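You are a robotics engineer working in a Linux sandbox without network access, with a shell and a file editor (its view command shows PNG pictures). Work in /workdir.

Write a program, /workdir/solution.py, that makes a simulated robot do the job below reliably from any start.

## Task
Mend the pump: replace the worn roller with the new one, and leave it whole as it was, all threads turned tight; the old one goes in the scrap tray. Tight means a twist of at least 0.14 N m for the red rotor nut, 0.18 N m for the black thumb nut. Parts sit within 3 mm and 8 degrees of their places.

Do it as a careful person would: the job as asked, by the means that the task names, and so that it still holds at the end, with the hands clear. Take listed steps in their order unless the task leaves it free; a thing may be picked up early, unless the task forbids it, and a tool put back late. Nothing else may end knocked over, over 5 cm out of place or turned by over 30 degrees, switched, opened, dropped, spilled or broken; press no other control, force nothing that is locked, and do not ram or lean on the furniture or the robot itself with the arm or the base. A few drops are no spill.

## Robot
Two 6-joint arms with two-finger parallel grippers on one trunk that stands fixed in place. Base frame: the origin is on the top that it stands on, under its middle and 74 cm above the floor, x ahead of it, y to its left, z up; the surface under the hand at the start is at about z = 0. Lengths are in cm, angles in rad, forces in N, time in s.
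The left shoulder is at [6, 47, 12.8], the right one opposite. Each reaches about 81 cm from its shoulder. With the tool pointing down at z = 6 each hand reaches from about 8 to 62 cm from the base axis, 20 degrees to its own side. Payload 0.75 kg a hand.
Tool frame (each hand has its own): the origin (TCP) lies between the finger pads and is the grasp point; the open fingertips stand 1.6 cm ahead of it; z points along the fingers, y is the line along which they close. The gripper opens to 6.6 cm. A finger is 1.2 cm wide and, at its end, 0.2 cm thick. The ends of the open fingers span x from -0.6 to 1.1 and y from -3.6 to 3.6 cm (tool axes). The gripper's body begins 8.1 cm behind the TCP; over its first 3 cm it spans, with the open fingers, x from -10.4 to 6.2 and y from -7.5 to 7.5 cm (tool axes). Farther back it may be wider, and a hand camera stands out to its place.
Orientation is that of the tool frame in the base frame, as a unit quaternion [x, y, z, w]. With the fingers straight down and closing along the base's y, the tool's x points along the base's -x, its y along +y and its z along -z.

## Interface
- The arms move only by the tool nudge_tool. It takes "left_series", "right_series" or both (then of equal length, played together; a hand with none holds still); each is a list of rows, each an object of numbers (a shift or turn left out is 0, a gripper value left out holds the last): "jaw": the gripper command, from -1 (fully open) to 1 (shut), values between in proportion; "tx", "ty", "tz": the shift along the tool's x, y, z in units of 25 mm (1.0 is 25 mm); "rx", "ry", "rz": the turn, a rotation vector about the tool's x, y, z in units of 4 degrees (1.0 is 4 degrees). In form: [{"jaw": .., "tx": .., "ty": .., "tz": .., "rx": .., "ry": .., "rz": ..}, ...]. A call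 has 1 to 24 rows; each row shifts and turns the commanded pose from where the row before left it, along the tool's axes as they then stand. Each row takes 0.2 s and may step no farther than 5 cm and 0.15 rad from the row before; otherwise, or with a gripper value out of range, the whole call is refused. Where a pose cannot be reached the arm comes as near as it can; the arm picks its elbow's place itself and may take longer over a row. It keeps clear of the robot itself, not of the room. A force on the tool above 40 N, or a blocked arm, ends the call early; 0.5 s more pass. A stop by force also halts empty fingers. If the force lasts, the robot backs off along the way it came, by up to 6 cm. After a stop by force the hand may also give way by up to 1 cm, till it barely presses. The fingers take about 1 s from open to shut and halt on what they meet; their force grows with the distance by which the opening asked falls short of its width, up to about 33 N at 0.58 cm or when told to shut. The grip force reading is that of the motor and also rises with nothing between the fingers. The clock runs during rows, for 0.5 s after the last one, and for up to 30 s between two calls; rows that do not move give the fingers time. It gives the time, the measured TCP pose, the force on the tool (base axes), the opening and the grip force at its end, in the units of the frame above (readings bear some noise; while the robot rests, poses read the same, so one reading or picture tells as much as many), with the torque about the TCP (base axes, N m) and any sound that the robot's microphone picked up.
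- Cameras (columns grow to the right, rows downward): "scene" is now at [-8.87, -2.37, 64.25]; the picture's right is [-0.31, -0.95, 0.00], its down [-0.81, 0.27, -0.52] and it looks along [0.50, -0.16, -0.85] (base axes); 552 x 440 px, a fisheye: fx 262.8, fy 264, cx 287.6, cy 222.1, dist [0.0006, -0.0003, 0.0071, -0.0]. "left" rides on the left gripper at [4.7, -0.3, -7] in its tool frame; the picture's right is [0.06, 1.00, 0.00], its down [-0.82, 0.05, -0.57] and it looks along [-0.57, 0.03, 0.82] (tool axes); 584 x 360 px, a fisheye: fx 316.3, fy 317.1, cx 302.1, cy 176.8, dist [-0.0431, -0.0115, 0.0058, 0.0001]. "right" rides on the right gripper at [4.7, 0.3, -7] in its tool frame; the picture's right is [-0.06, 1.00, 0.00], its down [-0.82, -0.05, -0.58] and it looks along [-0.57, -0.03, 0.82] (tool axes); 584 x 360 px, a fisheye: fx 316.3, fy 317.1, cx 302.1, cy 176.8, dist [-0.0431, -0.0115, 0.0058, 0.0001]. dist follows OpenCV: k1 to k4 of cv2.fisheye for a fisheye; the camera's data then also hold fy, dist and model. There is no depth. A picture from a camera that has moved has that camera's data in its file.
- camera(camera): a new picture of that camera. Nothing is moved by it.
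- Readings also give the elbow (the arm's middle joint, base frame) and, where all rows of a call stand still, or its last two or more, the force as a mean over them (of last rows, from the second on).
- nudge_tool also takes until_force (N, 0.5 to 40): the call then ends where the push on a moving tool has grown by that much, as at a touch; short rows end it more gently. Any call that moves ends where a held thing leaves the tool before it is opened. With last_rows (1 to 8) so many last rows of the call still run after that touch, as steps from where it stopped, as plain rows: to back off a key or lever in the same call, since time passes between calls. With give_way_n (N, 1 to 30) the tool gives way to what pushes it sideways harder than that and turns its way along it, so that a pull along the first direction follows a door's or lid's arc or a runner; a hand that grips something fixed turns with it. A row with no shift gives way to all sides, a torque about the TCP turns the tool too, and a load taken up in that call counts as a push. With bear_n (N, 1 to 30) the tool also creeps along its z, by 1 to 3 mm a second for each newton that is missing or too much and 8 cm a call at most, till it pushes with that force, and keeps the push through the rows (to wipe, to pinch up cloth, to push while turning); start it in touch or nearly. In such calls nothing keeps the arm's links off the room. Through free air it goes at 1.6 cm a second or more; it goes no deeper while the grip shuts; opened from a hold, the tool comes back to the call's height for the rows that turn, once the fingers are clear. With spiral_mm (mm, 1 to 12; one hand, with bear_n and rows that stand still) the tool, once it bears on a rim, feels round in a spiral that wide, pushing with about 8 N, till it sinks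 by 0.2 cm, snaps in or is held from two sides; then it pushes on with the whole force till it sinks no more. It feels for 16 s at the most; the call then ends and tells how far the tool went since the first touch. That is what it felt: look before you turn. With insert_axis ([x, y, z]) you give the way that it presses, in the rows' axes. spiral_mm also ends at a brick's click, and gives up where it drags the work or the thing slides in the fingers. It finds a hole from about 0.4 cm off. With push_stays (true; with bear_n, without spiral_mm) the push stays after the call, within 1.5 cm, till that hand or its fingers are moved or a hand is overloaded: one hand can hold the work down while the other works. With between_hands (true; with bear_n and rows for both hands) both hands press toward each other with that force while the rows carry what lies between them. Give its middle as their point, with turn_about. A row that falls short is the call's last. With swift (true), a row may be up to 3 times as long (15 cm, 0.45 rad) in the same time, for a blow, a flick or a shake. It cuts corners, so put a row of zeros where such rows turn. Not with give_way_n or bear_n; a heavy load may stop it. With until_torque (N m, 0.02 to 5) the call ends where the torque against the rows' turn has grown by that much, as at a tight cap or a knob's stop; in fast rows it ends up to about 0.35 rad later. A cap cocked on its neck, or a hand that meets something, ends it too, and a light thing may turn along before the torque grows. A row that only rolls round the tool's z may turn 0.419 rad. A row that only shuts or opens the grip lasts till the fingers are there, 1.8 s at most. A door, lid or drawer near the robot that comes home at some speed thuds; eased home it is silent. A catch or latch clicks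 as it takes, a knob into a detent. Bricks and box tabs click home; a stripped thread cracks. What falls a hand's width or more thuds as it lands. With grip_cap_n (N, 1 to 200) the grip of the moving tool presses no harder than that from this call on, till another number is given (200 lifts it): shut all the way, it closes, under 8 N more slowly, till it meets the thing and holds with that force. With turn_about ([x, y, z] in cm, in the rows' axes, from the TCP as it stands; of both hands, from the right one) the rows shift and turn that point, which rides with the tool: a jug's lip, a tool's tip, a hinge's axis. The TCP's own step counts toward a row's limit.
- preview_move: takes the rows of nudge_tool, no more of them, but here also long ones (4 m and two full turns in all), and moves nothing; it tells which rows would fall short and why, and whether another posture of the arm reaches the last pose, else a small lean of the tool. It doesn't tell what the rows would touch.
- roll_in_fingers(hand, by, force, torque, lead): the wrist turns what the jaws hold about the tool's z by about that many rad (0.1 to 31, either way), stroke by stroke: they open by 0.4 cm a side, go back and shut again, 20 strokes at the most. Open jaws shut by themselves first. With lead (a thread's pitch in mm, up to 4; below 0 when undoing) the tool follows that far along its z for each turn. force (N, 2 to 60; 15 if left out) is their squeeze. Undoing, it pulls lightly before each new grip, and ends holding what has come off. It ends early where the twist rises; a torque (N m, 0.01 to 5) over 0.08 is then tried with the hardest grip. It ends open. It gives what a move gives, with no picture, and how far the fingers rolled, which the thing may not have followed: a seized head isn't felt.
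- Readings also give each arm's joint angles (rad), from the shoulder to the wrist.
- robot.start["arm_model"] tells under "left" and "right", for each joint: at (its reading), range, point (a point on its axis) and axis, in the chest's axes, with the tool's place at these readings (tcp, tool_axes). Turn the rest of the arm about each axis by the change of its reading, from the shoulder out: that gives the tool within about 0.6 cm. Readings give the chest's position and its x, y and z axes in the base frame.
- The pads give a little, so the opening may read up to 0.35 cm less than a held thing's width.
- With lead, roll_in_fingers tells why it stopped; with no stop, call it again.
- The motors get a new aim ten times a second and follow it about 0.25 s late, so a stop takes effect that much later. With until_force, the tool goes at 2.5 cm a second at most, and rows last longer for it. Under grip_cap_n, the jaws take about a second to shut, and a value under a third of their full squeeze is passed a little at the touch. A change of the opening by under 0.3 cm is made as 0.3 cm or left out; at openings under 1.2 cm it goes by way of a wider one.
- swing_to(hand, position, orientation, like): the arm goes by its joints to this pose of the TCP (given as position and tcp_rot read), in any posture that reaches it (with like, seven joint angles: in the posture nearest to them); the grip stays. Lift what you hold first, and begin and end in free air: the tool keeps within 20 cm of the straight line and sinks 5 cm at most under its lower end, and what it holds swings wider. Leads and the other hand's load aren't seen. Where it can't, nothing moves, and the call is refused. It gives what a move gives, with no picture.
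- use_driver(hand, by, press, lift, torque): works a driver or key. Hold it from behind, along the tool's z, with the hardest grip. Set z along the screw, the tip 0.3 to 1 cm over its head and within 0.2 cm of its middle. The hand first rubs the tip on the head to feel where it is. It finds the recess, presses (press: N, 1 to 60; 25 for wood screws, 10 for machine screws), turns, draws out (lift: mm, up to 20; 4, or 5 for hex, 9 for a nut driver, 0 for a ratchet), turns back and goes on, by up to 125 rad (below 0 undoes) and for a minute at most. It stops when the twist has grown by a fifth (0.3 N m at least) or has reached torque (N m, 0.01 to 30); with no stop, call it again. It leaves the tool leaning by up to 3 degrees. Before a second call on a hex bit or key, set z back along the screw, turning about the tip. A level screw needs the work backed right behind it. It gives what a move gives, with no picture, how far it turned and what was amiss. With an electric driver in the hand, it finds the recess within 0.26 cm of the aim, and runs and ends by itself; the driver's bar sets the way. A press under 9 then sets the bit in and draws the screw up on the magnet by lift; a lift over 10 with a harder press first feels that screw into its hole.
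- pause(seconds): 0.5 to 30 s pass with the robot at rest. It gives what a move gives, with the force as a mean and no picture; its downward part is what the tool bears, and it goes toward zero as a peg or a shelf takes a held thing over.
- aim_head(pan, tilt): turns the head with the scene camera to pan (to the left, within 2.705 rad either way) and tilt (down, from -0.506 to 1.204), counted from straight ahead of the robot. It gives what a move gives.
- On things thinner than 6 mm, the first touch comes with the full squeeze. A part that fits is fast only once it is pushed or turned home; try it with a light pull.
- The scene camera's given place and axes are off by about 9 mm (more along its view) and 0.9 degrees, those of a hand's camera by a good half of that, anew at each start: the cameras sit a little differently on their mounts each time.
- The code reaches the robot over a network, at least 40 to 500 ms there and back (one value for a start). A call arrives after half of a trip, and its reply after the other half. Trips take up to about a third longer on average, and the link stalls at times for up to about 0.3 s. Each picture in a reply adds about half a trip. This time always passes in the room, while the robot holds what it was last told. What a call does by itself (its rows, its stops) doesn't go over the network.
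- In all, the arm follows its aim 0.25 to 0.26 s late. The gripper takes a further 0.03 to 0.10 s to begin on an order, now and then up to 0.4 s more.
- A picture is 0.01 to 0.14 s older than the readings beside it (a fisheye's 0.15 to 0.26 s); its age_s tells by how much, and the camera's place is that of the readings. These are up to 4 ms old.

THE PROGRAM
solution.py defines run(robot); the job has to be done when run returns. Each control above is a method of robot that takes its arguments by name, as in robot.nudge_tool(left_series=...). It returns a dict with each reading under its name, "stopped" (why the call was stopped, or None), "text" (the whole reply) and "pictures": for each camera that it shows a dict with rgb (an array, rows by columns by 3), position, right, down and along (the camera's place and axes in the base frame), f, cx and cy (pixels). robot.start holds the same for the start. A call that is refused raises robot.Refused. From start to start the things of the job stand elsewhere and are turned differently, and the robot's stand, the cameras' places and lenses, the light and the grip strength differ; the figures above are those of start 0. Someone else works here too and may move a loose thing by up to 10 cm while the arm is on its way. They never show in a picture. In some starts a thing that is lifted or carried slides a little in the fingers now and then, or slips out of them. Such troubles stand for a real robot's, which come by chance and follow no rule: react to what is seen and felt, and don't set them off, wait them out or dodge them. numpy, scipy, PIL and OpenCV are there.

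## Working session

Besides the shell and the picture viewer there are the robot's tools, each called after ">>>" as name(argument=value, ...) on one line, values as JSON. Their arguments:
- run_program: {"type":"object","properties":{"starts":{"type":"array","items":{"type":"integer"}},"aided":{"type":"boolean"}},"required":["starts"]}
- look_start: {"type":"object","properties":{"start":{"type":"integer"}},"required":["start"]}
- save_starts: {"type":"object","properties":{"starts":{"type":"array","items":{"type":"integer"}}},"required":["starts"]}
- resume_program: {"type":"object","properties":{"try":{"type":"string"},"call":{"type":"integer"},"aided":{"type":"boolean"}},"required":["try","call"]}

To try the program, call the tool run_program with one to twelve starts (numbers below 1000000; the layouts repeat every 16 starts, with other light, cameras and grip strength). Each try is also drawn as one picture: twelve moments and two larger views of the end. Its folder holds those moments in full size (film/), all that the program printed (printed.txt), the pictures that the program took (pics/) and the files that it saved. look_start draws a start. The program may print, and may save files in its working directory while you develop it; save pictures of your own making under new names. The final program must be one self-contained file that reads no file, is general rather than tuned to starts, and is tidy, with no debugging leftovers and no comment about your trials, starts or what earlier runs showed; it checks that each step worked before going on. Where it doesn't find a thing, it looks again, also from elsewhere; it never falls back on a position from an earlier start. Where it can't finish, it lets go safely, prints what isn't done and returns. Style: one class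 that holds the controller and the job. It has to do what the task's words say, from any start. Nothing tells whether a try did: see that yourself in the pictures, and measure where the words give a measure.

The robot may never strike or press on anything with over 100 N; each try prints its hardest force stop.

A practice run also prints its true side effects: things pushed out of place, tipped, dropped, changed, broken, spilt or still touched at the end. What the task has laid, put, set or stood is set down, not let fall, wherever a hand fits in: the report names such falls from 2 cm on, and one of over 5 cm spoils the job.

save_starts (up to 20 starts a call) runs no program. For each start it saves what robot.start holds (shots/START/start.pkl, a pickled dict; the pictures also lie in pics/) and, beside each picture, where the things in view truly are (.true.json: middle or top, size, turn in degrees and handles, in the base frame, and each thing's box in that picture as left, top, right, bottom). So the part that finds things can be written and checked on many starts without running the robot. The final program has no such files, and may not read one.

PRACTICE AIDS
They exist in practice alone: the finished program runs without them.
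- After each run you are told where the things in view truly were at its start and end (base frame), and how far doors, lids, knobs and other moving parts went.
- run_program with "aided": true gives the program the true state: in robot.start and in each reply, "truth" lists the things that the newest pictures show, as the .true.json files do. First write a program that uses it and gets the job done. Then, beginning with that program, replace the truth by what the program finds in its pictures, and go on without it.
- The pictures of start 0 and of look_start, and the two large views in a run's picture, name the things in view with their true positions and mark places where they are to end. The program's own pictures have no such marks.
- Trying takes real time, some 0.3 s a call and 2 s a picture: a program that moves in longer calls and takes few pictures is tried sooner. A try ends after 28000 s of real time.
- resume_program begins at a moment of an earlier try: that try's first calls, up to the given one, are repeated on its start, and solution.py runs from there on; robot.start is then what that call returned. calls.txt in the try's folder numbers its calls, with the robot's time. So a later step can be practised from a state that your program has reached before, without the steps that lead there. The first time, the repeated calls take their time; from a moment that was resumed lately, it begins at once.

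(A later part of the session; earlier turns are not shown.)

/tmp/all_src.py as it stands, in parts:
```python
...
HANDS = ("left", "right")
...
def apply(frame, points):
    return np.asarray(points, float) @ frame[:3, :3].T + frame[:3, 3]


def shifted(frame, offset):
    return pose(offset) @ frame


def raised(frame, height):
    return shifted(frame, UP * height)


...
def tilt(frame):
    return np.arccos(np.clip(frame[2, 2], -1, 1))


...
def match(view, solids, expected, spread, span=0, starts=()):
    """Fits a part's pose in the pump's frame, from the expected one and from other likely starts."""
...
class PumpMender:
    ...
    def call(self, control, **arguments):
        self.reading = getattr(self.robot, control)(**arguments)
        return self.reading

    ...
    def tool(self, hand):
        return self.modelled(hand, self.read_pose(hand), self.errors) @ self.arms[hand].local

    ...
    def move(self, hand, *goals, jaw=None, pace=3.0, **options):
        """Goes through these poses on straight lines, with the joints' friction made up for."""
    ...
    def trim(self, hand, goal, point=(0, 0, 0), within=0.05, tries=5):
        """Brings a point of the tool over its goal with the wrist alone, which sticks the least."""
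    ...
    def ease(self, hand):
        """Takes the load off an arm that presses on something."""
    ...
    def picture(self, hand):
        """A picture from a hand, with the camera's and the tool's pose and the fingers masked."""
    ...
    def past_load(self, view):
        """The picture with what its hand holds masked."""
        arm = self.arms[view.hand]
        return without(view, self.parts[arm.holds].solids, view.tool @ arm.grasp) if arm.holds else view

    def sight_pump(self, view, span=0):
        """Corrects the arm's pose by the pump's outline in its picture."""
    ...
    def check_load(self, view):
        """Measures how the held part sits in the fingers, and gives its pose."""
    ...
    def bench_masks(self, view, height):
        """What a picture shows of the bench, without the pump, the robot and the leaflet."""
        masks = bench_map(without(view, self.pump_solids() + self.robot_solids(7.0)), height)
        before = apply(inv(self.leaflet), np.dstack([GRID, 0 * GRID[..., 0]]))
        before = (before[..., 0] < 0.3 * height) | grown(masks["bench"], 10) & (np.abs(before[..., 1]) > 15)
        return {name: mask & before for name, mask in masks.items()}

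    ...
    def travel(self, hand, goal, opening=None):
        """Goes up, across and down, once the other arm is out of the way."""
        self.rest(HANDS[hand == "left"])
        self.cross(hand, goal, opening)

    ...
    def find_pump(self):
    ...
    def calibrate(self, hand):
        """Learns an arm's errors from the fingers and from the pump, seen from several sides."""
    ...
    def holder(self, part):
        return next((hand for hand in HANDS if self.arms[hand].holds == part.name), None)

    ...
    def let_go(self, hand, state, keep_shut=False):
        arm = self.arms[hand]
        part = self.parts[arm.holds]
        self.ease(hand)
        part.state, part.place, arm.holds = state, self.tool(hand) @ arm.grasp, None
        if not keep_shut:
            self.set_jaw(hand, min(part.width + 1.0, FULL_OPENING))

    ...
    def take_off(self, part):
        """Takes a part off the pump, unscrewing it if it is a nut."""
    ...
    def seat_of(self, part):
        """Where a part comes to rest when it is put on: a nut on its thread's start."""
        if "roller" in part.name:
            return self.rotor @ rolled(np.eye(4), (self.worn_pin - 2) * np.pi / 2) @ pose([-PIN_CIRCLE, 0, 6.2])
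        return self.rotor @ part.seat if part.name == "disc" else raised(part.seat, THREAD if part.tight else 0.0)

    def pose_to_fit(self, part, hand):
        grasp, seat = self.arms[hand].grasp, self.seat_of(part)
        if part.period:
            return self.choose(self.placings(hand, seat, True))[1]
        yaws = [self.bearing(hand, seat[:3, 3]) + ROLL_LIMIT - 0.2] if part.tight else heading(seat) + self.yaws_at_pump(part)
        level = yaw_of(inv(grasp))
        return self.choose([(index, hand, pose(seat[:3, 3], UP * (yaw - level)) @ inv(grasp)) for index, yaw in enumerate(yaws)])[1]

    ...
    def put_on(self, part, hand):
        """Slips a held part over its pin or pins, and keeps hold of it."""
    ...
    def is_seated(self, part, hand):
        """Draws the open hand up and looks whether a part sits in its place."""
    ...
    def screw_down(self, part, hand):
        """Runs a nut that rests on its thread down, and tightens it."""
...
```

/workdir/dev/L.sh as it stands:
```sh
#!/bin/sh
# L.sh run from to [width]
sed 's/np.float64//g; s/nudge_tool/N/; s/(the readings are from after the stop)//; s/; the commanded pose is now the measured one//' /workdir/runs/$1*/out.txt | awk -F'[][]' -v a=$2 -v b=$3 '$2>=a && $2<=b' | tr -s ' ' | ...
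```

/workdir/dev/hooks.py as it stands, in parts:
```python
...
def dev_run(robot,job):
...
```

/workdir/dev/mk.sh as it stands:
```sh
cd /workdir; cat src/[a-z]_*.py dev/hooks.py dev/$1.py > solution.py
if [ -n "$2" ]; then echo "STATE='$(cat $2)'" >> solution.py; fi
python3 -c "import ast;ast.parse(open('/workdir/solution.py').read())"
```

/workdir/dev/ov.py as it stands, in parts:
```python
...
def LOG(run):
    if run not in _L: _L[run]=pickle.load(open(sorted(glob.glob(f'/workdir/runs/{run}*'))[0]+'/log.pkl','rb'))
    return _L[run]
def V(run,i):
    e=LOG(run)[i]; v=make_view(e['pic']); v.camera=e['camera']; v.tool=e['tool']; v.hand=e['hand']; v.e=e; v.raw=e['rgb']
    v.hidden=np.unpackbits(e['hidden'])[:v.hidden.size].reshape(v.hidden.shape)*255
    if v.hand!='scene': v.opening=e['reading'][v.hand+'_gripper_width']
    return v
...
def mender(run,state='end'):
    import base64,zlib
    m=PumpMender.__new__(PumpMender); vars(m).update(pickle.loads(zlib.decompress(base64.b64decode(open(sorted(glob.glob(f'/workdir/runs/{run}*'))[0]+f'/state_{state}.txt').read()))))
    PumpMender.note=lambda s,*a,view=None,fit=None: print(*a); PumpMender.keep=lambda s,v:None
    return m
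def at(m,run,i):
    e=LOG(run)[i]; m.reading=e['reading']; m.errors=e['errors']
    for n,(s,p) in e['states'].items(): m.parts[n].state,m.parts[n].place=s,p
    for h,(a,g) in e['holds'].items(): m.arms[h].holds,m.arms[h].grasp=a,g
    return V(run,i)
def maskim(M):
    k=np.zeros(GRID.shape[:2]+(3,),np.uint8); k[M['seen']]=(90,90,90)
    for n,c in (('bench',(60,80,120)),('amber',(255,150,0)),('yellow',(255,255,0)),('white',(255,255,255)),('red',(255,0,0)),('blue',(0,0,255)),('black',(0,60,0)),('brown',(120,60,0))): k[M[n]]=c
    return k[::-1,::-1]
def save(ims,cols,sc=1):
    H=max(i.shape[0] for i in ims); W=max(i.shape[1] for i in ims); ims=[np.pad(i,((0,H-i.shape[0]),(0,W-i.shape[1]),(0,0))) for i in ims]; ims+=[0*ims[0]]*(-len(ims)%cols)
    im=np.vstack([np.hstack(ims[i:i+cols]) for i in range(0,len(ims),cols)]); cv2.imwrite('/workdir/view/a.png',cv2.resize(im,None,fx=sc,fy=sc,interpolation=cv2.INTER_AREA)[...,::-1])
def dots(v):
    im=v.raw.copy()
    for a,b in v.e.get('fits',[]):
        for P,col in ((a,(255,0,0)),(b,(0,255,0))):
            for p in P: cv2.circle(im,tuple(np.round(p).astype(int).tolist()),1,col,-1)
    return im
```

View /workdir/view/a.png

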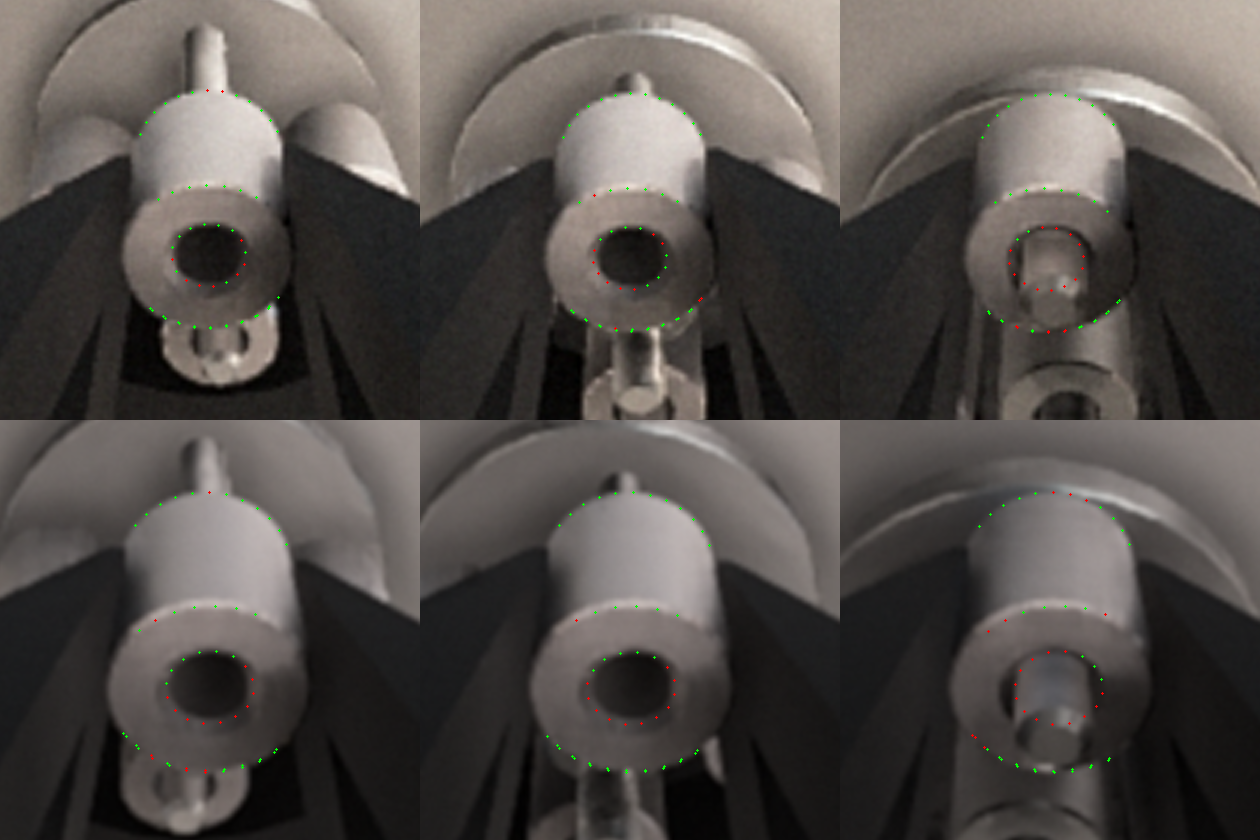

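```bash
cd /workdir; sh dev/L.sh 018_start9 188 256 200
```

```text
[189] part new roller [-1.81 0.09 12.26] tilt 0.8 41 0.77 #43
[189] grasp [ 3. -0.1 21.7] [-0.3 1.1]
[189] learn right 36 0.8 maha 2.7 #43
[191] part new roller [-1.79 0.03 9.71] tilt 0.8 36 0.67 #44
[191] grasp [ 2.4 -0.1 23.4] [-1.1 1. ]
[191] learn right 18 0.4 maha 3.7 #44
[191] trim right [-1.1 -0.3 -0. ] [-0.4 -0.7 0.1] [ 2.6 -34.5 4.4 -3.8 -7.5 6.1]
[192] trim right [1.6 1. 1.3] [-0.1 -1.1 -0.1] [ 0.6 -32.5 -0.6 2.6 0.1 5.1]
[193] trim right [1.1 1.1 1. ] [ 0. -0.9 -0.1] [ 0.6 -32.5 -0.6 -3.5 -14.8 5.1]
[194] trim right [-0.7 0.2 0.6] [-0.2 -0.5 -0. ] [ 0.6 -32.6 -0.6 -2.4 -13.5 5.1]
[195] trim right [-0.6 -2. 0.9] [-0.9 -0.4 -0. ] [ 0.6 -32.6 -0.6 3. -4.5 5.2]
[196] trim right [-0.6 0.3 2. ] [-0.2 -0.4 -0.1] [ 0.6 -32.6 -6.6 -0.9 7.8 5.2]
[198] part new roller [-1.92 -0.04 8.45] tilt 2.4 42 0.79 #45
[198] grasp [ 2.7 -0. 22.2] [-0.2 -1.2]
[198] put [-0.2 -1. 22.5] tilt 2.4 [1.9, 3.0, 3.5]
[200] part new roller [-1.91 -0.01 6.2 ] tilt 3.5 36 0.68 #46
[200] grasp [ 3. 0.1 21.2] [ 1.5 -1.1]
[200] put [-0.1 -0.7 -0. ] tilt 3.5 [3.7, 5.9, 12.7]
[204] part new roller [-1.91 -0.03 6.29] tilt 1.4 81 0.83 #47
[204] seated [-0.1 -0.9 0.9]
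[204] CHECKPOINT 05 after call 204
[204] == fit the disc 0 t 396.3
[204] guess disc [-22.06 -12.02] right
[206] part disc [-22.02 -11.98 0.45] tilt 0.1 45 0.94 #48
[208] part disc [-22. -12.01 0.33] tilt 0.2 43 0.9 #49
[210] part disc [-22. -12. 0.24] tilt 0.2 45 0.94 #50
[210] close [-0.3 0.2 -2.5] [ 0.1 -0.1 3.3]
[211] close [-0.8 0.4 2.5] [-0.1 0.2 -0.5]
[211] trim right [-0.8 0.4 2.5] [-0.1 0.2 -0.5] [ 2.9 1.6 0.5 -0.9 -8.9 6.2]
[212] > N right {'grip_cap_n': 200} t 406.2 at [-21.8 -11.87 1.73] F [0.5, -3.8, 3.2] Tz 0.01 w 5.45 32.5 roll 0.557 lead [ 3 2 1 -1 -9 4] 
[214] part disc [-21.95 -11.93 3.42] tilt 0.7 37 0.97 #51
[214] grasp [ 2.7 0.1 14.9] [-0.1 -0.6]
[216] learn right 14 0.52 maha 1.1 #52
[216] rotor 1.3 85 0.8 #52
[218] part disc [ 0.01 0.16 13.33] tilt 0.3 37 0.97 #53
[218] grasp [ 2.7 0.1 14.9] [-0.5 -0.8]
[218] learn right 22 0.51 maha 1.9 #53
[220] part disc [ 0.1 0.12 11.17] tilt 0.1 36 0.97 #54
[220] grasp [ 2.7 0.1 14.7] [-0.7 -0.8]
[220] learn right 22 0.49 maha 2.4 #54
[220] trim right [-0.8 -1. -0. ] [-0. -0. -0.1] [ -1. -52.6 13.8 -3.9 -15.2 4.2]
[221] trim right [0.7 2.7 1.4] [ 0.8 -0.3 -0.1] [ -1. -50.6 4.8 -0.9 -2.5 4.2]
[222] trim right [0.9 0.2 0.9] [ 0.1 -0.4 -0.1] [ -1. -49.7 4.8 -0.4 -13.4 4.2]
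[224] part disc [0.01 0. 8.5 ] tilt 1.4 35 0.92 #55
[224] grasp [ 2.7 0.1 14.6] [-0.3 0.2]
[224] put [0.1 0. 0. ] tilt 1.4 [2.6, 5.9, 10.9]
[228] part disc [ 0.02 -0.01 8.66] tilt 0.1 46 0.96 #56
[228] seated [ 0.2 -0.1 1.6]
[228] CHECKPOINT 04 after call 228
[228] == fit the rotor nut 0 t 423.2
[228] guess rotor nut [-12.91 -14.02] right
[230] part rotor nut [-12.9 -13.96 0.09] tilt 0.0 100 0.96 #57
[232] part rotor nut [-12.92 -13.98 0.07] tilt 0.1 102 0.98 #58
[234] part rotor nut [-12.89 -14. 0.13] tilt 0.1 95 0.91 #59
[234] close [0.6 0.6 1. ] [0. 0.3 0.1]
[234] trim right [0.6 0.6 1. ] [0. 0.3 0.1] [-3. 4.8 -3.3 8.3 -5.1 -2.3]
[235] > N right {'grip_cap_n': 200} t 431.5 at [-12.97 -14.08 2.22] F [-0.5, -0.2, 6.1] Tz 0.05 w 2.67 33.2 roll 0.023 lead [ 2 3 -3 -4 -5 12] 
[237] part rotor nut [-12.89 -14.06 3.24] tilt 0.0 74 0.89 #60
[237] grasp [-0.8 -0. 20.9] [0.1 0.1]
[240] part rotor nut [ 0.09 0.05 13.34] tilt 0.6 77 0.94 #61
[240] grasp [-0.6 -0.2 20.9] [-0.4 0.3]
[240] learn right 57 0.56 maha 3.1 #61
[240] local [-0.3 -0.5 -0. ] [-0.4 0.2 -0.2] [-0.05 -0.04 -0. ]
[242] part rotor nut [-0.08 0.03 11.07] tilt 0.2 75 0.91 #62
[242] grasp [-0.6 -0.2 20.9] [-0.5 0.4]
[242] learn right 56 0.58 maha 2.4 #62
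[242] local [-0.2 0. 0.1] [-0.5 0.1 -0.2] [-0.02 -0.04 0.02]
[242] trim right [-0.3 -0.3 -0. ] [-0.2 -0.2 0.2] [ 1.4 -49.9 9.8 1.8 -13.1 4.9]
[244] part rotor nut [-0.04 0.01 10.04] tilt 0.6 76 0.93 #63
[244] grasp [-0.7 -0.1 20.9] [-0.4 0.3]
[244] put [-0.4 0.1 1.4] tilt 0.6 [9.0, 13.4, 4.5]
[246] > N right {'grip_cap_n': 200, 'until_torque': 0.12} t 448.3 at [ 0.24 0.11 12.34] F [2.4, 2.5, 1.1] Tz 0.0 w 2.62 33.4 roll 2.939 lead [ 2 -23 2 -2 -7 576] 
[246] stroke 0.64 off [2.4 1.1 0.6]
[248] > N right {'grip_cap_n': 200, 'until_torque': 0.12} t 456.9 at [ 0.19 0.22 12.36] F [7.1, 10.2, 3.1] Tz 0.02 w 0.0 24.1 roll 2.93 lead [ 0 -35 3 -1 -6 403] 
[249] !! the fingers slipped off the rotor nut
[249] == fit the rotor nut 1 t 458.3
[251] learn right 64 0.28 maha 2.4 #64
[251] part rotor nut [-0.01 0. 9.81] tilt 0.0 2 0.02 #64
[251] trim right [-0.5 0. 0. ] [ 0.2 -0.1 -0. ] [ 2.4 -52.5 11.9 -2.3 -15.8 3. ]
[252] close [-0.6 0.2 0.5] [ 0.2 -0.1 0.1]
[252] trim right [-0.6 0.2 0.5] [ 0.2 -0.1 0.1] [ 2.4 -49.6 8.6 1.6 -15.2 7.3]
[254] > N right {'grip_cap_n': 200, 'until_torque': 0.12} t 472.0 at [ 0.04 -0.08 11.97] F [-0.7, -1.2, 0.0] Tz 0.01 w 0.0 26.1 roll 2.934 lead [ 1 -25 -3 0 -8 399] 
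[255] !! the fingers slipped off the rotor nut
[255] == fit the rotor nut 2 t 473.4
```

```bash
cd /workdir/dev; cat > tr.py <<'E'
import sys
from ov import *
run=sys.argv[1]; a,b=int(sys.argv[2]),int(sys.argv[3]); names=sys.argv[4].split(',')
L=LOG(run); c=np.round((L[-1]['errors'][:2]-[29.7,3])/5)*5+[29.7,3]
for i in range(a,min(b+1,len(L))):
    T=L[i]['truth'] or []
    print(i,L[i]['hand'],'; '.join(f"{t['name'][-10:]} {np.round(np.array(t['centre'])-np.r_[c,0],2).tolist()} y{t['yaw']:.0f} t{t['tilt']:.0f}" for t in T if 'centre' in t and any(n in t['name'] for n in names)))
E
python3 tr.py 018_start9 42 65 "steel rotor,red rotor,disc"; cd ..; awk '/== fit the right thumb nut 0/{f=1} f{print} /== fit the left/{if(f)exit}' runs/018_start0/out.txt | grep -E 'put|trim|!!|grasp|stroke|twists|seated' | tr -s ' ' | cut -c1-150 | tail -48
```

```text
42 right teel rotor [0.0, 0.0, 7.3] y-92 t0; rotor disc [-21.9, -12.1, 0.4] y-90 t0;  rotor nut [-12.8, -14.0, 0.9] y-31 t0
43 right teel rotor [0.0, 0.0, 7.3] y-92 t0; rotor disc [-21.9, -12.1, 0.4] y-90 t0;  rotor nut [-12.8, -14.0, 0.9] y-31 t0
44 right teel rotor [0.0, 0.0, 7.3] y-92 t0; rotor disc [-21.9, -12.1, 0.4] y-90 t0;  rotor nut [-12.8, -14.0, 0.9] y-31 t0
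45 right teel rotor [0.0, 0.0, 7.3] y-90 t0; rotor disc [-21.9, -12.1, 0.4] y-90 t0;  rotor nut [-12.8, -14.0, 0.9] y-31 t0
46 right teel rotor [0.0, 0.0, 7.3] y-89 t1; rotor disc [-21.9, -12.1, 0.4] y-90 t0;  rotor nut [-12.8, -14.0, 0.9] y-31 t0
47 right teel rotor [0.0, 0.0, 7.3] y-89 t0; rotor disc [-21.9, -12.1, 0.4] y-90 t0;  rotor nut [-12.8, -14.0, 0.9] y-31 t0
48 right teel rotor [0.0, 0.0, 7.3] y-89 t0; rotor disc [-21.9, -12.1, 0.4] y-90 t0;  rotor nut [-12.8, -14.0, 0.9] y-31 t0
49 right teel rotor [0.0, 0.0, 7.3] y-89 t0; rotor disc [-21.9, -12.1, 0.4] y-90 t0;  rotor nut [-12.8, -14.0, 0.9] y-31 t0
50 right teel rotor [0.0, 0.0, 7.3] y-89 t0; rotor disc [-21.9, -12.1, 0.4] y-90 t0;  rotor nut [-12.8, -14.0, 0.9] y-31 t0
51 right teel rotor [0.0, 0.0, 7.3] y-89 t0; rotor disc [-21.9, -12.0, 3.6] y-90 t0;  rotor nut [-12.8, -14.0, 0.9] y-31 t0
52 right teel rotor [0.0, 0.0, 7.3] y-89 t0; rotor disc [2.2, -0.5, 16.5] y-136 t2;  rotor nut [-12.8, -14.0, 0.9] y-31 t0
53 right teel rotor [0.0, 0.0, 7.3] y-89 t0; rotor disc [0.0, 0.2, 13.7] y-90 t0;  rotor nut [-12.8, -14.0, 0.9] y-31 t0
54 right teel rotor [0.0, 0.0, 7.3] y-89 t0; rotor disc [0.1, 0.2, 11.5] y-88 t1;  rotor nut [-12.8, -14.0, 0.9] y-31 t0
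55 right teel rotor [0.0, 0.0, 7.3] y-89 t0; rotor disc [0.0, 0.0, 8.9] y-89 t1;  rotor nut [-12.8, -14.0, 0.9] y-31 t0
56 right teel rotor [0.0, 0.0, 7.3] y-89 t0; rotor disc [0.0, 0.0, 8.9] y-89 t0;  rotor nut [-12.8, -14.0, 0.9] y-31 t0
57 right teel rotor [0.0, 0.0, 7.3] y-89 t0; rotor disc [0.0, 0.0, 8.9] y-89 t0;  rotor nut [-12.8, -14.0, 0.9] y-31 t0
58 right teel rotor [0.0, 0.0, 7.3] y-89 t0; rotor disc [0.0, 0.0, 8.9] y-89 t0;  rotor nut [-12.8, -14.0, 0.9] y-31 t0
59 right teel rotor [0.0, 0.0, 7.3] y-89 t0; rotor disc [0.0, 0.0, 8.9] y-89 t0;  rotor nut [-12.8, -14.0, 0.9] y-31 t0
60 right teel rotor [0.0, 0.0, 7.3] y-89 t0; rotor disc [0.0, 0.0, 8.9] y-89 t0;  rotor nut [-12.8, -14.1, 4.0] y-31 t0
61 right teel rotor [0.0, 0.0, 7.3] y-89 t0; rotor disc [0.0, 0.0, 8.9] y-89 t0;  rotor nut [0.1, 0.0, 14.3] y105 t0
62 right teel rotor [0.0, 0.0, 7.3] y-89 t0; rotor disc [0.0, 0.0, 8.9] y-89 t0;  rotor nut [0.0, 0.1, 12.0] y106 t1
63 right teel rotor [0.0, 0.0, 7.3] y-89 t0; rotor disc [0.0, 0.0, 8.9] y-89 t0;  rotor nut [0.1, 0.1, 11.0] y106 t0
64 right teel rotor [0.0, 0.0, 7.3] y-76 t0; rotor disc [-0.1, 0.0, 8.9] y-75 t2;  rotor nut [-2.5, 0.0, 10.6] y-61 t95
65 right teel rotor [0.0, 0.0, 7.3] y-76 t0; rotor disc [0.0, 0.0, 8.9] y-74 t0;  rotor nut [-8.6, -2.6, 0.9] y-163 t0
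[428] trim right [-1.7 -1.4 -1.5] [-0.1 -0.2 -0. ] [-0. -6.1 11.5 1. -7.9 2.2]
[429] trim right [-0. 1.9 -0. ] [ 0.6 -0.7 0.2] [ 0. -6.1 7.5 5.8 -0.4 0.2]
[430] trim right [0.3 0.2 0.3] [ 0.1 -0.8 0.5] [ 0. -6.1 7.5 4.9 -4.4 -2.8]
[433] grasp [-1. -0.4 22. ] [0.1 0.8]
[435] grasp [-1.1 -0.4 22.1] [-0.3 0.9]
[437] grasp [-1.3 -0.4 22.2] [0.1 0.9]
[437] trim right [-0.4 -1.8 -0. ] [ 0. -0.5 -0.1] [ 0.5 -45.5 22. -0.9 -14.8 3.1]
[438] trim right [0.9 1.6 1.1] [ 0.8 -0.8 0.2] [ 0.5 -45.5 17. -3.2 -4. 1.1]
[439] trim right [0.6 2.5 1. ] [ 1. -0.7 0.3] [ 2.5 -45.5 17. -3.2 -15.7 1.1]
[440] trim right [ 0.3 -1. 0.9] [-0. -0.7 0.1] [ 2.5 -43.6 17. -0.1 -11.9 1.1]
[442] grasp [-1.3 -0.5 22.2] [0. 1.]
[442] put [1.4 1.1 3.9] tilt 1.2 [6.2, 10.5, 6.2]
[443] !! the right thumb nut didn't go on
[445] grasp [-1.3 -0.4 22.3] [0.1 0.8]
[447] grasp [-1.3 -0.4 22.2] [-0. 0.9]
[447] trim right [-3. -0.4 0. ] [-0.5 -0.1 0.1] [ 3.1 -54.1 13.7 1.7 -7.1 6.5]
[448] trim right [1.3 1.6 0. ] [-0.2 -1.2 0.4] [ 3.1 -52.1 11.7 0.2 -4.7 3.5]
[449] trim right [ 0.3 -0.1 -0.6] [-0.6 -0.9 0.4] [ 3.1 -52.1 11.8 -4. -7.2 3.5]
[451] grasp [-1.4 -0.3 21.9] [1.3 0.5]
[451] put [1.9 0.6 3.6] tilt 0.6 [4.3, 7.3, 12.2]
[452] !! the right thumb nut didn't go on
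[454] grasp [-1.6 -0.3 22.1] [1.4 0.2]
[456] grasp [-1.6 -0.3 22.1] [1.5 0.4]
[456] trim right [-1.1 -1.4 0. ] [-0.3 -0.1 0.1] [ -3.8 -54.6 19.7 3.7 -10. 0.4]
[457] trim right [1.4 1.2 1.9] [ 0.1 -0.6 0.2] [ -1.8 -49.6 5.7 0. 7.5 -1.6]
[458] trim right [-0.6 0.4 1.4] [-0.3 -0.2 0.2] [ -1.8 -49.6 5.7 -3.3 -8.6 -1.6]
[460] grasp [-2.3 -0.3 21.7] [4.6 0.3]
[460] put [1.8 0.6 3.4] tilt 2.1 [3.5, 6.7, 14.2]
[461] !! the right thumb nut didn't go on
[463] grasp [-2.1 -0.4 22. ] [0.8 0.7]
[465] grasp [-2. -0.4 22. ] [0.6 0.6]
[465] trim right [-0.5 0.4 0. ] [-0.9 0.3 0.1] [ -0.7 -18.8 16. -0.1 -9.7 2.6]
[467] grasp [-2. -0.3 22. ] [0.7 0.4]
[467] put [ 0.6 -0.3 1.3] tilt 0.3 [0.7, 3.3, 18.7]
[469] stroke 0.64 off [-0. 1.5 -1. ]
[471] stroke 0.51 off [0.7 3.1 1.1]
[473] stroke 0.41 off [ 0.1 1.2 -0.8]
[475] stroke 0.32 off [0.3 1.3 0.5]
[477] stroke 0.23 off [-0.2 -0.5 -1.7]
[479] stroke 0.13 off [0.7 1.9 0.6]
[481] stroke 0.09 off [-0.1 -0.3 -1.2]
[484] trim right [ 0. -0.1 2.6] [-0.1 0.2 0. ] [ 1.3 -24.1 -6.8 0.4 2.8 -9.8]
[492] twists [0. 0.23 0.23 0.31 0.28 0.42 0.45] off 0.06
[496] seated [ 0.3 -0.7 1.6]
```

```bash
cd /workdir; sh dev/L.sh 018_start3 165 183 170; sh dev/L.sh 018_start5 376 396 170; cd dev; cat > t17.py <<'E'
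from ov import *
ims=[];ms=[]
for run in ('018_start3','018_start13'):
    m=mender(run); L=LOG(run); i=[k for k,e in enumerate(L) if e['tag'].startswith('scrap') and e['hand']!='scene'][3]
    v=at(m,run,i); ims.append(v.raw); ims.append(maskim(m.bench_masks(m.past_load(v),2.0)))
L=LOG('018_start5'); i=[k for k,e in enumerate(L) if e['tag'].startswith('fit the disc') and e['states']['disc'][0]=='fitted'][0]
v=V('018_start5',i); ims.append(dots(v))
save(ims,2,0.8)
E
python3 t17.py
```

```text
[167] guess worn roller [-18.07 -6.86] right
[170] part worn roller [-17.9 -7.05 -0.02] tilt 0.2 95 0.97 #37
[172] part worn roller [-17.84 -7.05 -0.04] tilt 0.4 90 0.92 #38
[174] part worn roller [-17.84 -7.06 -0.05] tilt 0.5 86 0.88 #39
[174] close [-1.9 -0.8 -0.5] [0.2 0.1 0. ]
[174] trim right [-1.9 -0.8 -0.5] [0.2 0.1 0. ] [-1.1 -5.7 5.8 -0.4 -7.1 3.4]
[175] trim right [-0.4 2.2 1. ] [ 0.8 -0.2 0.5] [-1.1 -5.7 0.8 8.3 2.9 -1.7]
[176] trim right [1.8 1.1 1.3] [ 0.4 -0.8 0.5] [-1.1 -6.7 -1.2 -0.4 -3.8 5.3]
[178] > N right {'grip_cap_n': 200} t 377.6 at [-17.66 -6.73 2.24] F [0.0, 1.4, 5.8] Tz -0.01 w 1.6 33.0 roll 0.171 lead [ 1 -7 -1 2 3 3] 
[180] part worn roller [-17.7 -7.06 2.74] tilt 0.4 45 0.82 #40
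[180] grasp [ 3.3 -0.1 23.6] [-0.3 0.4]
[182] !! the scrap tray is no longer where it was
[182] == scrap the worn roller 1 t 382.1
[377] part disc [-6.08 23.1 0.14] tilt 0.1 47 0.98 #104
[379] part disc [-6.01 23.07 0.09] tilt 0.0 47 0.98 #105
[379] close [ 0.1 0.1 -0.6] [ 0.2 -0. -0.3]
[379] trim left [ 0.1 0.1 -0.6] [ 0.2 -0. -0.3] [ -1.4 0.9 -1. 2.6 -3.3 -10.6]
[380] > N left {'grip_cap_n': 200} t 707.5 at [-5.91 22.95 1.85] F [-0.6, 1.1, 6.9] Tz 0.01 w 5.45 32.8 roll 0.059 lead [ -1 1 -2 3 -1 -11] 
[382] part disc [-6.11 23.07 3.09] tilt 0.9 36 0.95 #106
[382] grasp [ 2. -0. 17.5] [-0.2 0.7]
[384] learn left 32 0.68 maha 0.6 #107
[384] rotor -11.2 133 0.91 #107
[386] part disc [ 0.09 0.08 13.26] tilt 1.0 38 1.0 #108
[386] grasp [ 2. 0.2 17.3] [-0.6 0.3]
[386] learn left 47 0.81 maha 1.0 #108
[386] local [ 0.8 -0.9 0.6] [-0.3 -0. -0.2] [-0.02 -0.04 0.02]
[388] part disc [ 0.01 -0.04 10.96] tilt 0.5 38 1.0 #109
[388] grasp [ 1.9 0.2 17.5] [-0.2 0.6]
[388] learn left 43 0.78 maha 0.7 #109
[388] local [-0. 0. 0.] [-0.2 -0. -0.2] [-0.03 -0.02 0.02]
[388] trim left [ 0.1 -0. 0. ] [0.5 0.1 0.3] [ -1.9 -44.4 -5.2 5.3 0.6 -8.2]
[390] part disc [0. 0.02 8.58] tilt 1.1 38 1.0 #110
[390] grasp [ 1.9 0.2 17.4] [-0.9 -0.3]
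[390] put [0. 0.2 0.8] tilt 1.1 [0.8, -2.5, 18.7]
[395] part disc [-0.06 -0. 8.75] tilt 0.5 47 0.98 #111
[395] seated [-0.6 -0. 2.5]
[395] !! the disc doesn't sit in its place
[395] == fit the disc 1 t 727.4
```

View /workdir/view/a.png

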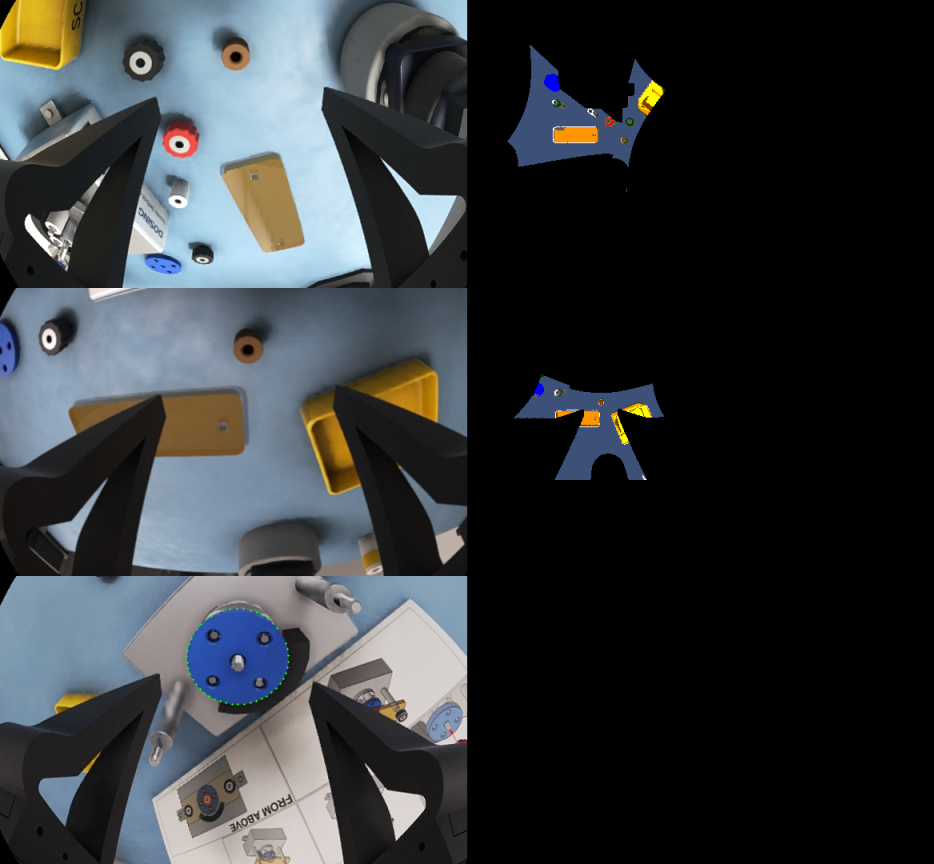

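```bash
cd /workdir/dev; cat > t17.py <<'E'
from ov import *
ims=[];ms=[]
for run in ('018_start3','018_start13'):
    m=mender(run); L=LOG(run); i=len(L)-1
    v=at(m,run,i); ims.append(v.raw); ims.append(maskim(m.bench_masks(m.past_load(v),2.0))); print(m.tray[:3,3],v.tool[:3,3])
save(ims,2,0.8)
E
python3 t17.py
```

```text
[ -6.35 -18.08   0.  ] [ -6.13 -17.75  14.79]
[-16.35 -10.39   0.  ] [-16.06 -10.22  14.76]
```

View /workdir/view/a.png

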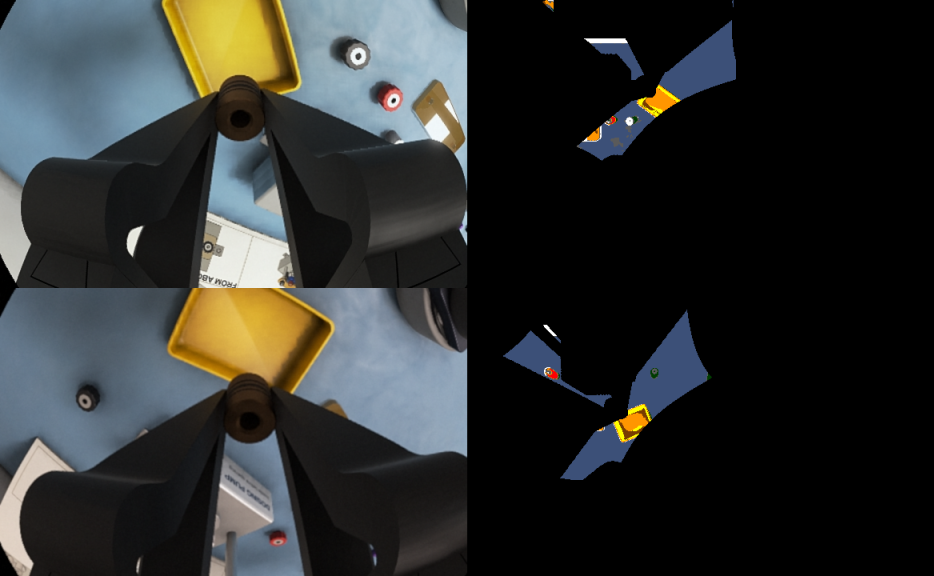

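```bash
cd /workdir; cat > dev/stats.py <<'E'
import re,sys,glob,numpy as np
num=lambda s:np.array([float(x) for x in re.findall(r'-?\d+\.?\d*(?:e-?\d+)?',s)])
what=sys.argv[2]
for f in sorted(glob.glob(f'/workdir/runs/{sys.argv[1]}*/out.txt')):
    run=f.split('/')[-2]; last=None; step=''; out=[]; trim=None
    for l in open(f):
        m=re.match(r'\[(\d+)\]\s+(\S+)\s*(.*)',l)
        if not m: continue
        n,k,r=m.groups()
        if k=='==': step=r.split(' t ')[0].replace('the ','')
        if k=='>' and 'grip_cap_n' in r: last=None
        if k=='grasp':
            g=num(r)
            if what=='slide' and last is not None and (np.abs(g-last)[:2].max()>1.2 or abs(g[2]-last[2])>2.5 or np.abs(g-last)[3:].max()>3.5): out.append(f'[{n}] {step}: {np.round(g-last,1).tolist()}')
            last=g
        if k=='trim': trim=num(r)[:2]
        if k=='put' and what=='put': p=num(r); out.append(f"{step[4:].replace(' thumb nut','').replace('new ','')} {(-trim).tolist()}>{p[:3].tolist()}")
        if k=='twists' and what=='twist': out.append(f"{step[4:9]} {re.sub(' +',' ',r)}")
    if out: print(run,'; '.join(out))
E
python3 dev/stats.py 018 slide; echo; python3 dev/stats.py 018 put | sed 's/, /,/g' | cut -c1-900; python3 dev/stats.py 018 twist
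```

```text
018_start0 [463] fit right thumb nut 3: [0.2, -0.1, 0.3, -3.8, 0.4]
018_start10 [265] fit new roller 2: [-1.6, -0.1, 7.7, -15.0, -0.9]; [392] fit guard 0: [0.1, 0.0, 4.2, -1.4, -0.1]
018_start11 [351] fit new roller 4: [1.5, 0.8, -1.4, -1.2, -2.7]

018_start0 roller 0 [0.1,0.2]>[-0.4,0.1,22.7]; roller 2 [-0.3,0.5]>[0.6,-1.2,25.1]; roller 3 [-0.0,0.1]>[-0.5,0.1,17.7]; roller 4 [-0.5,0.1]>[-0.2,-0.5,22.4]; roller 4 [-0.5,0.1]>[-0.1,-1.0,0.1]; disc 0 [0.5,0.9]>[-0.2,0.7,0.8]; rotor nut 0 [0.0,-0.4]>[0.9,0.0,-0.3]; guard 0 [0.9,-0.8]>[-0.6,-1.3,-0.6]; right 0 [-0.3,1.0]>[1.4,1.1,3.9]; right 1 [-0.3,0.1]>[1.9,0.6,3.6]; right 2 [0.6,-0.4]>[1.8,0.6,3.4]; right 3 [0.5,-0.4]>[0.6,-0.3,1.3]; left 0 [-0.3,0.6]>[-0.5,0.4,-0.2]
018_start10 roller 0 [-0.1,-0.3]>[0.0,1.2,27.8]; roller 1 [-0.0,0.1]>[0.0,0.1,19.5]; roller 2 [-0.5,1.3]>[0.2,0.3,21.4]; roller 3 [-0.6,-1.0]>[0.2,0.4,16.3]; roller 3 [-0.6,-1.0]>[-0.0,0.4,1.2]; disc 0 [-0.0,-0.2]>[-1.0,0.5,0.8]; rotor nut 0 [-0.4,-0.4]>[1.5,0.1,-0.2]; guard 0 [0.2,-0.5]>[-0.9,-0.8,0.1]; right 1 [0.4,0.2]>[0.8,-0.4,0.2]; left 0 [-0.5,-0.6]>[-0.3,0.5,0.1]
018_start11 roller 0 [0.3,-0.2]>[-1.2,-0.3,21.4]; roller 1 [-0.3,-0.3]>[-1.3,-0.2,22.8]; roller 2 [-0.4,0.1]>[-0.8,-0.5,24.0]; roller 3 [-0.1,-0.5]>[-1.2,0.4,24.1]; roller 4 [-0.3,-0.1]>[-1.6,0.2,22.1]; roller 4 [-0.3,-0.1]>[-2.6,1.0,-0.0]
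018_start14 roller 0 [-0.9,0.7]>[1.1,0.0,21.7]; roller 0 [-0.9,0.7]>[0.5,0.4,0.3]; disc 0 [0.0,0.2]>[0.1,-0.2,0.7]; rotor nut 0 [-0.5,-0.1]>[-0.9,-0.7,-0.8]; guard 0 [-0.3,0.4]>[-0.5,-0.1,0.2]; right 0 [-0.2,-1.0]>[-0.1,-0.2,0.1]; left 0 [-0.0,0.2]>[0.8,-1.3,4.1]; left 1 [-0.2,-0.9]>[1.1,-1.1,4.0]; left 2 [-0.1,0.2]>[-0.6,-0.5,2.2]; left 3 [-0.4,-0.8]>[-0.2,-0.5,2.7]; left 4 [0.2,0.1]>[-0.3,-0.3,1.8]
018_start15 roller 1 [-0.4,-0.3]>[-0.7,0.6,20.0]; roller 2 [-0.3,-0.4]>[-1.2,0.8,20.5]; roller 3 [0.4,-1.3]>[-1.0,0.7,22.1]; roller 4 [0.1,-0.4]>[-0.8,-0.4,22.9]
018_start2 roller 0 [0.4,-0.1]>[-0.4,0.5,20.1]; roller 1 [0.2,0.1]>[-0.3,0.4,19.9]; roller 2 [0.3,-0.5]>[-0.2,0.3,22.5]; roller 2 [0.3,-0.5]>[0.1,-0.5,-0.1]; disc 0 [-1.1,0.7]>[-0.5,0.3,1.0]; rotor nut 0 [0.0,-0.6]>[-0.6,0.2,-0.4]; guard 0 [-0.6,-0.3]>[0.3,-0.1,0.0]; right 0 [-0.2,0.4]>[1.3,-0.2,2.1]; left 0 [-0.4,-0.4]>[1.1,0.2,-0.3]
018_start4 roller 0 [-0.3,-0.3]>[-0.9,-0.4,20.7]; roller 1 [0.1,0.4]>[0.1,-0.9,26.9]; roller 1 [0.1,0.4]>[-0.1,-0.1,-0.3]; disc 1 [0.1,-0.2]>[-0.4,0.2,0.1]; rotor nut 0 [0.1,-0.0]>[-1.4,0.3,-0.7]; guard 0 [0.3,0.3]>[-0.2,-1.1,1.8]; right 0 [0.2,0.3]>[-0.1,-0.1,1.9]; left 0 [0.5,-0.7]>[0.7,0.1,0.2]
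018_start5 roller 0 [0.5,0.1]>[-0.2,0.1,21.0]; roller 1 [0.4,0.2]>[-0.7,-0.3,22.3]; roller 2 [0.6,0.5]>[-0.9,0.0,18.8]; roller 3 [-0.2,0.4]>[-0.2,0.7,20.2]; roller 4 [-0.4,0.2]>[-1.6,-0.5,16.9]; roller 4 [-0.4,0.2]>[-0.2,0.1,-0.7]; disc 0 [-0.1,0.0]>[0.0,0.2,0.8]
018_start6 roller 0 [-0.1,0.2]>[-0.6,-0.4,20.3]; roller 1 [0.3,-0.6]>[0.7,-0.7,22.9]; roller 2 [0.4,0.2]>[0.1,-0.6,21.7]; roller 3 [-0.3,-0.0]>[0.4,-1.2,17.9]; roller 4 [-0.1,-0.2]>[-0.1,-0.7,20.5]
018_start9 roller 0 [0.6,-0.3]>[-0.2,-1.0,22.5]; roller 0 [0.6,-0.3]>[-0.1,-0.7,-0.0]; disc 0 [-0.9,-0.2]>[0.1,0.0,0.0]; rotor nut 0 [0.3,0.3]>[-0.4,0.1,1.4]
018_start0 rotor [0. 0.26 0.35] off 0.13; right [0. 0.23 0.23 0.31 0.28 0.42 0.45] off 0.06; left  [0. 0.16 0.27 0.34 0.45] off 0.04
018_start10 rotor [0. 0.19 0.28 0.27 0.51] off 0.07; right [0. 0.18 0.28 0.38 0.42] off 0.15; left  [0. 0.41 0.5 ] off 0.08
018_start14 rotor [ 0. 0.06 0.03 -0. 0.04 0.05 0.08 0.06 0.06 0.02 0.06 0.03 0.09 0.07] off 0.02; rotor [0. 0.23 0.27 0.28 0.45] off 0.04; right [0. 0.27 0.39 0.35] off 0.03; left  [0. 0.19 0.39 0.43] off 0.05
018_start2 rotor [0. 0.27 0.28 0.3 ] off 0.04; right [0. 0.22 0.24 0.31 0.34 0.39] off 0.09; left  [0. 0.28 0.41 0.4 ] off 0.08
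018_start4 rotor [ 0. 0.02 0.02 -0.01 0.01 0.03 0.03 0.04 0.03 0.05 0.05 0.01 0.04 0.05] off 0.06; rotor [0. 0.47 0.52] off 0.19; right [0. 0.2 0.2 0.23 0.3 0.32 0.21 0.32 0.41] off 0.15; left  [0. 0.04 0.03 0.03 0.02 0.04 0.04 0.04 0.05 0.08 0.04 0.04 0.02 0.02] off 0.11; left  [0. 0.29 0.32 0.26 0.13 0.35 0.43] off 0.05
```

```bash
cd /workdir; cat > dev/e15.py <<'E'
def job(m):
    m.find_pump()
    for h in HANDS[::-1]: m.calibrate(h)
    for name in ("right thumb nut","left thumb nut"):
        part=m.parts[name]; m.take_off(part); hand=m.holder(part); arm=m.arms[hand]; rest=0.4
        for off in ((0,0),(0,0),(0,0),(.2,0),(0,-.2),(-.18,.18),(0,0)):
            m.note("== off",name,off)
            for height in (rest + 3.0, rest + 0.7):
                goal = m.pose_to_fit(part, hand)
                m.travel(hand, raised(goal, height))
                view = m.picture(hand); m.check_load(view); m.sight_pump(view)
            goal, hole = shifted(m.pose_to_fit(part, hand),[*off,0]), arm.grasp[:3, 3]
            m.trim(hand, raised(goal, m.tool(hand)[2, 3] - goal[2, 3]), hole, within=0.08, tries=6)
            now=m.tool(hand); goal=shifted(now,apply(goal,hole)-apply(now,hole)); seat=m.seat_of(part)
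            def look(tag):
                view=m.picture(hand); place=m.check_load(view); ok=m.sight_pump(view); p2=view.tool@arm.grasp
                T=[t for t in m._truth if 'thumb nut' in t['name'] and 'centre' in t]; c=np.round((m.errors[:2]-[29.7,3])/5)*5+[29.7,3]
                T=min([np.array(t['centre'])-np.r_[c,0.9]-seat[:3,3] for t in T],key=np.linalg.norm)
                m.note("   RES",tag, np.round(10 * (place - seat)[:3, 3], 1),ok,np.round(10 * (p2 - seat)[:3, 3], 1),"true",np.round(10*T), "tilt", round(np.degrees(tilt(place)), 1), m.reading[hand + "_ft_force"])
                return place[2,3]-seat[2,3]
            m.move(hand, raised(goal,-0.4), pace=0.25)
            z=look("down")
            if z>0.1 and z<0.3:
                m.move(hand, raised(goal,-1.1), pace=0.25); z=look("deeper")
            if z>0.1:
                t=m.reading['time']
                r=m.call("nudge_tool",**{hand+"_series":[{}]*2},bear_n=9,spiral_mm=4); arm.command=None
                m.note("   RES spiral",r['time']-t,r['stopped'],[l for l in r['text'].split('\n') if not l.startswith(_SKIP)])
                z=look("spiral"); m.ease(hand); look("eased")
            if off is not None: m.move(hand,raised(m.tool(hand),2.0),pace=0.7)
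        m.put_on(part,hand); m.let_go(hand,"fitted",keep_shut=True); m.screw_down(part,hand); m.is_seated(part,hand)
def run(robot): dev_run(robot,job)
E
sh dev/mk.sh e15
```

```text
(no output)
```

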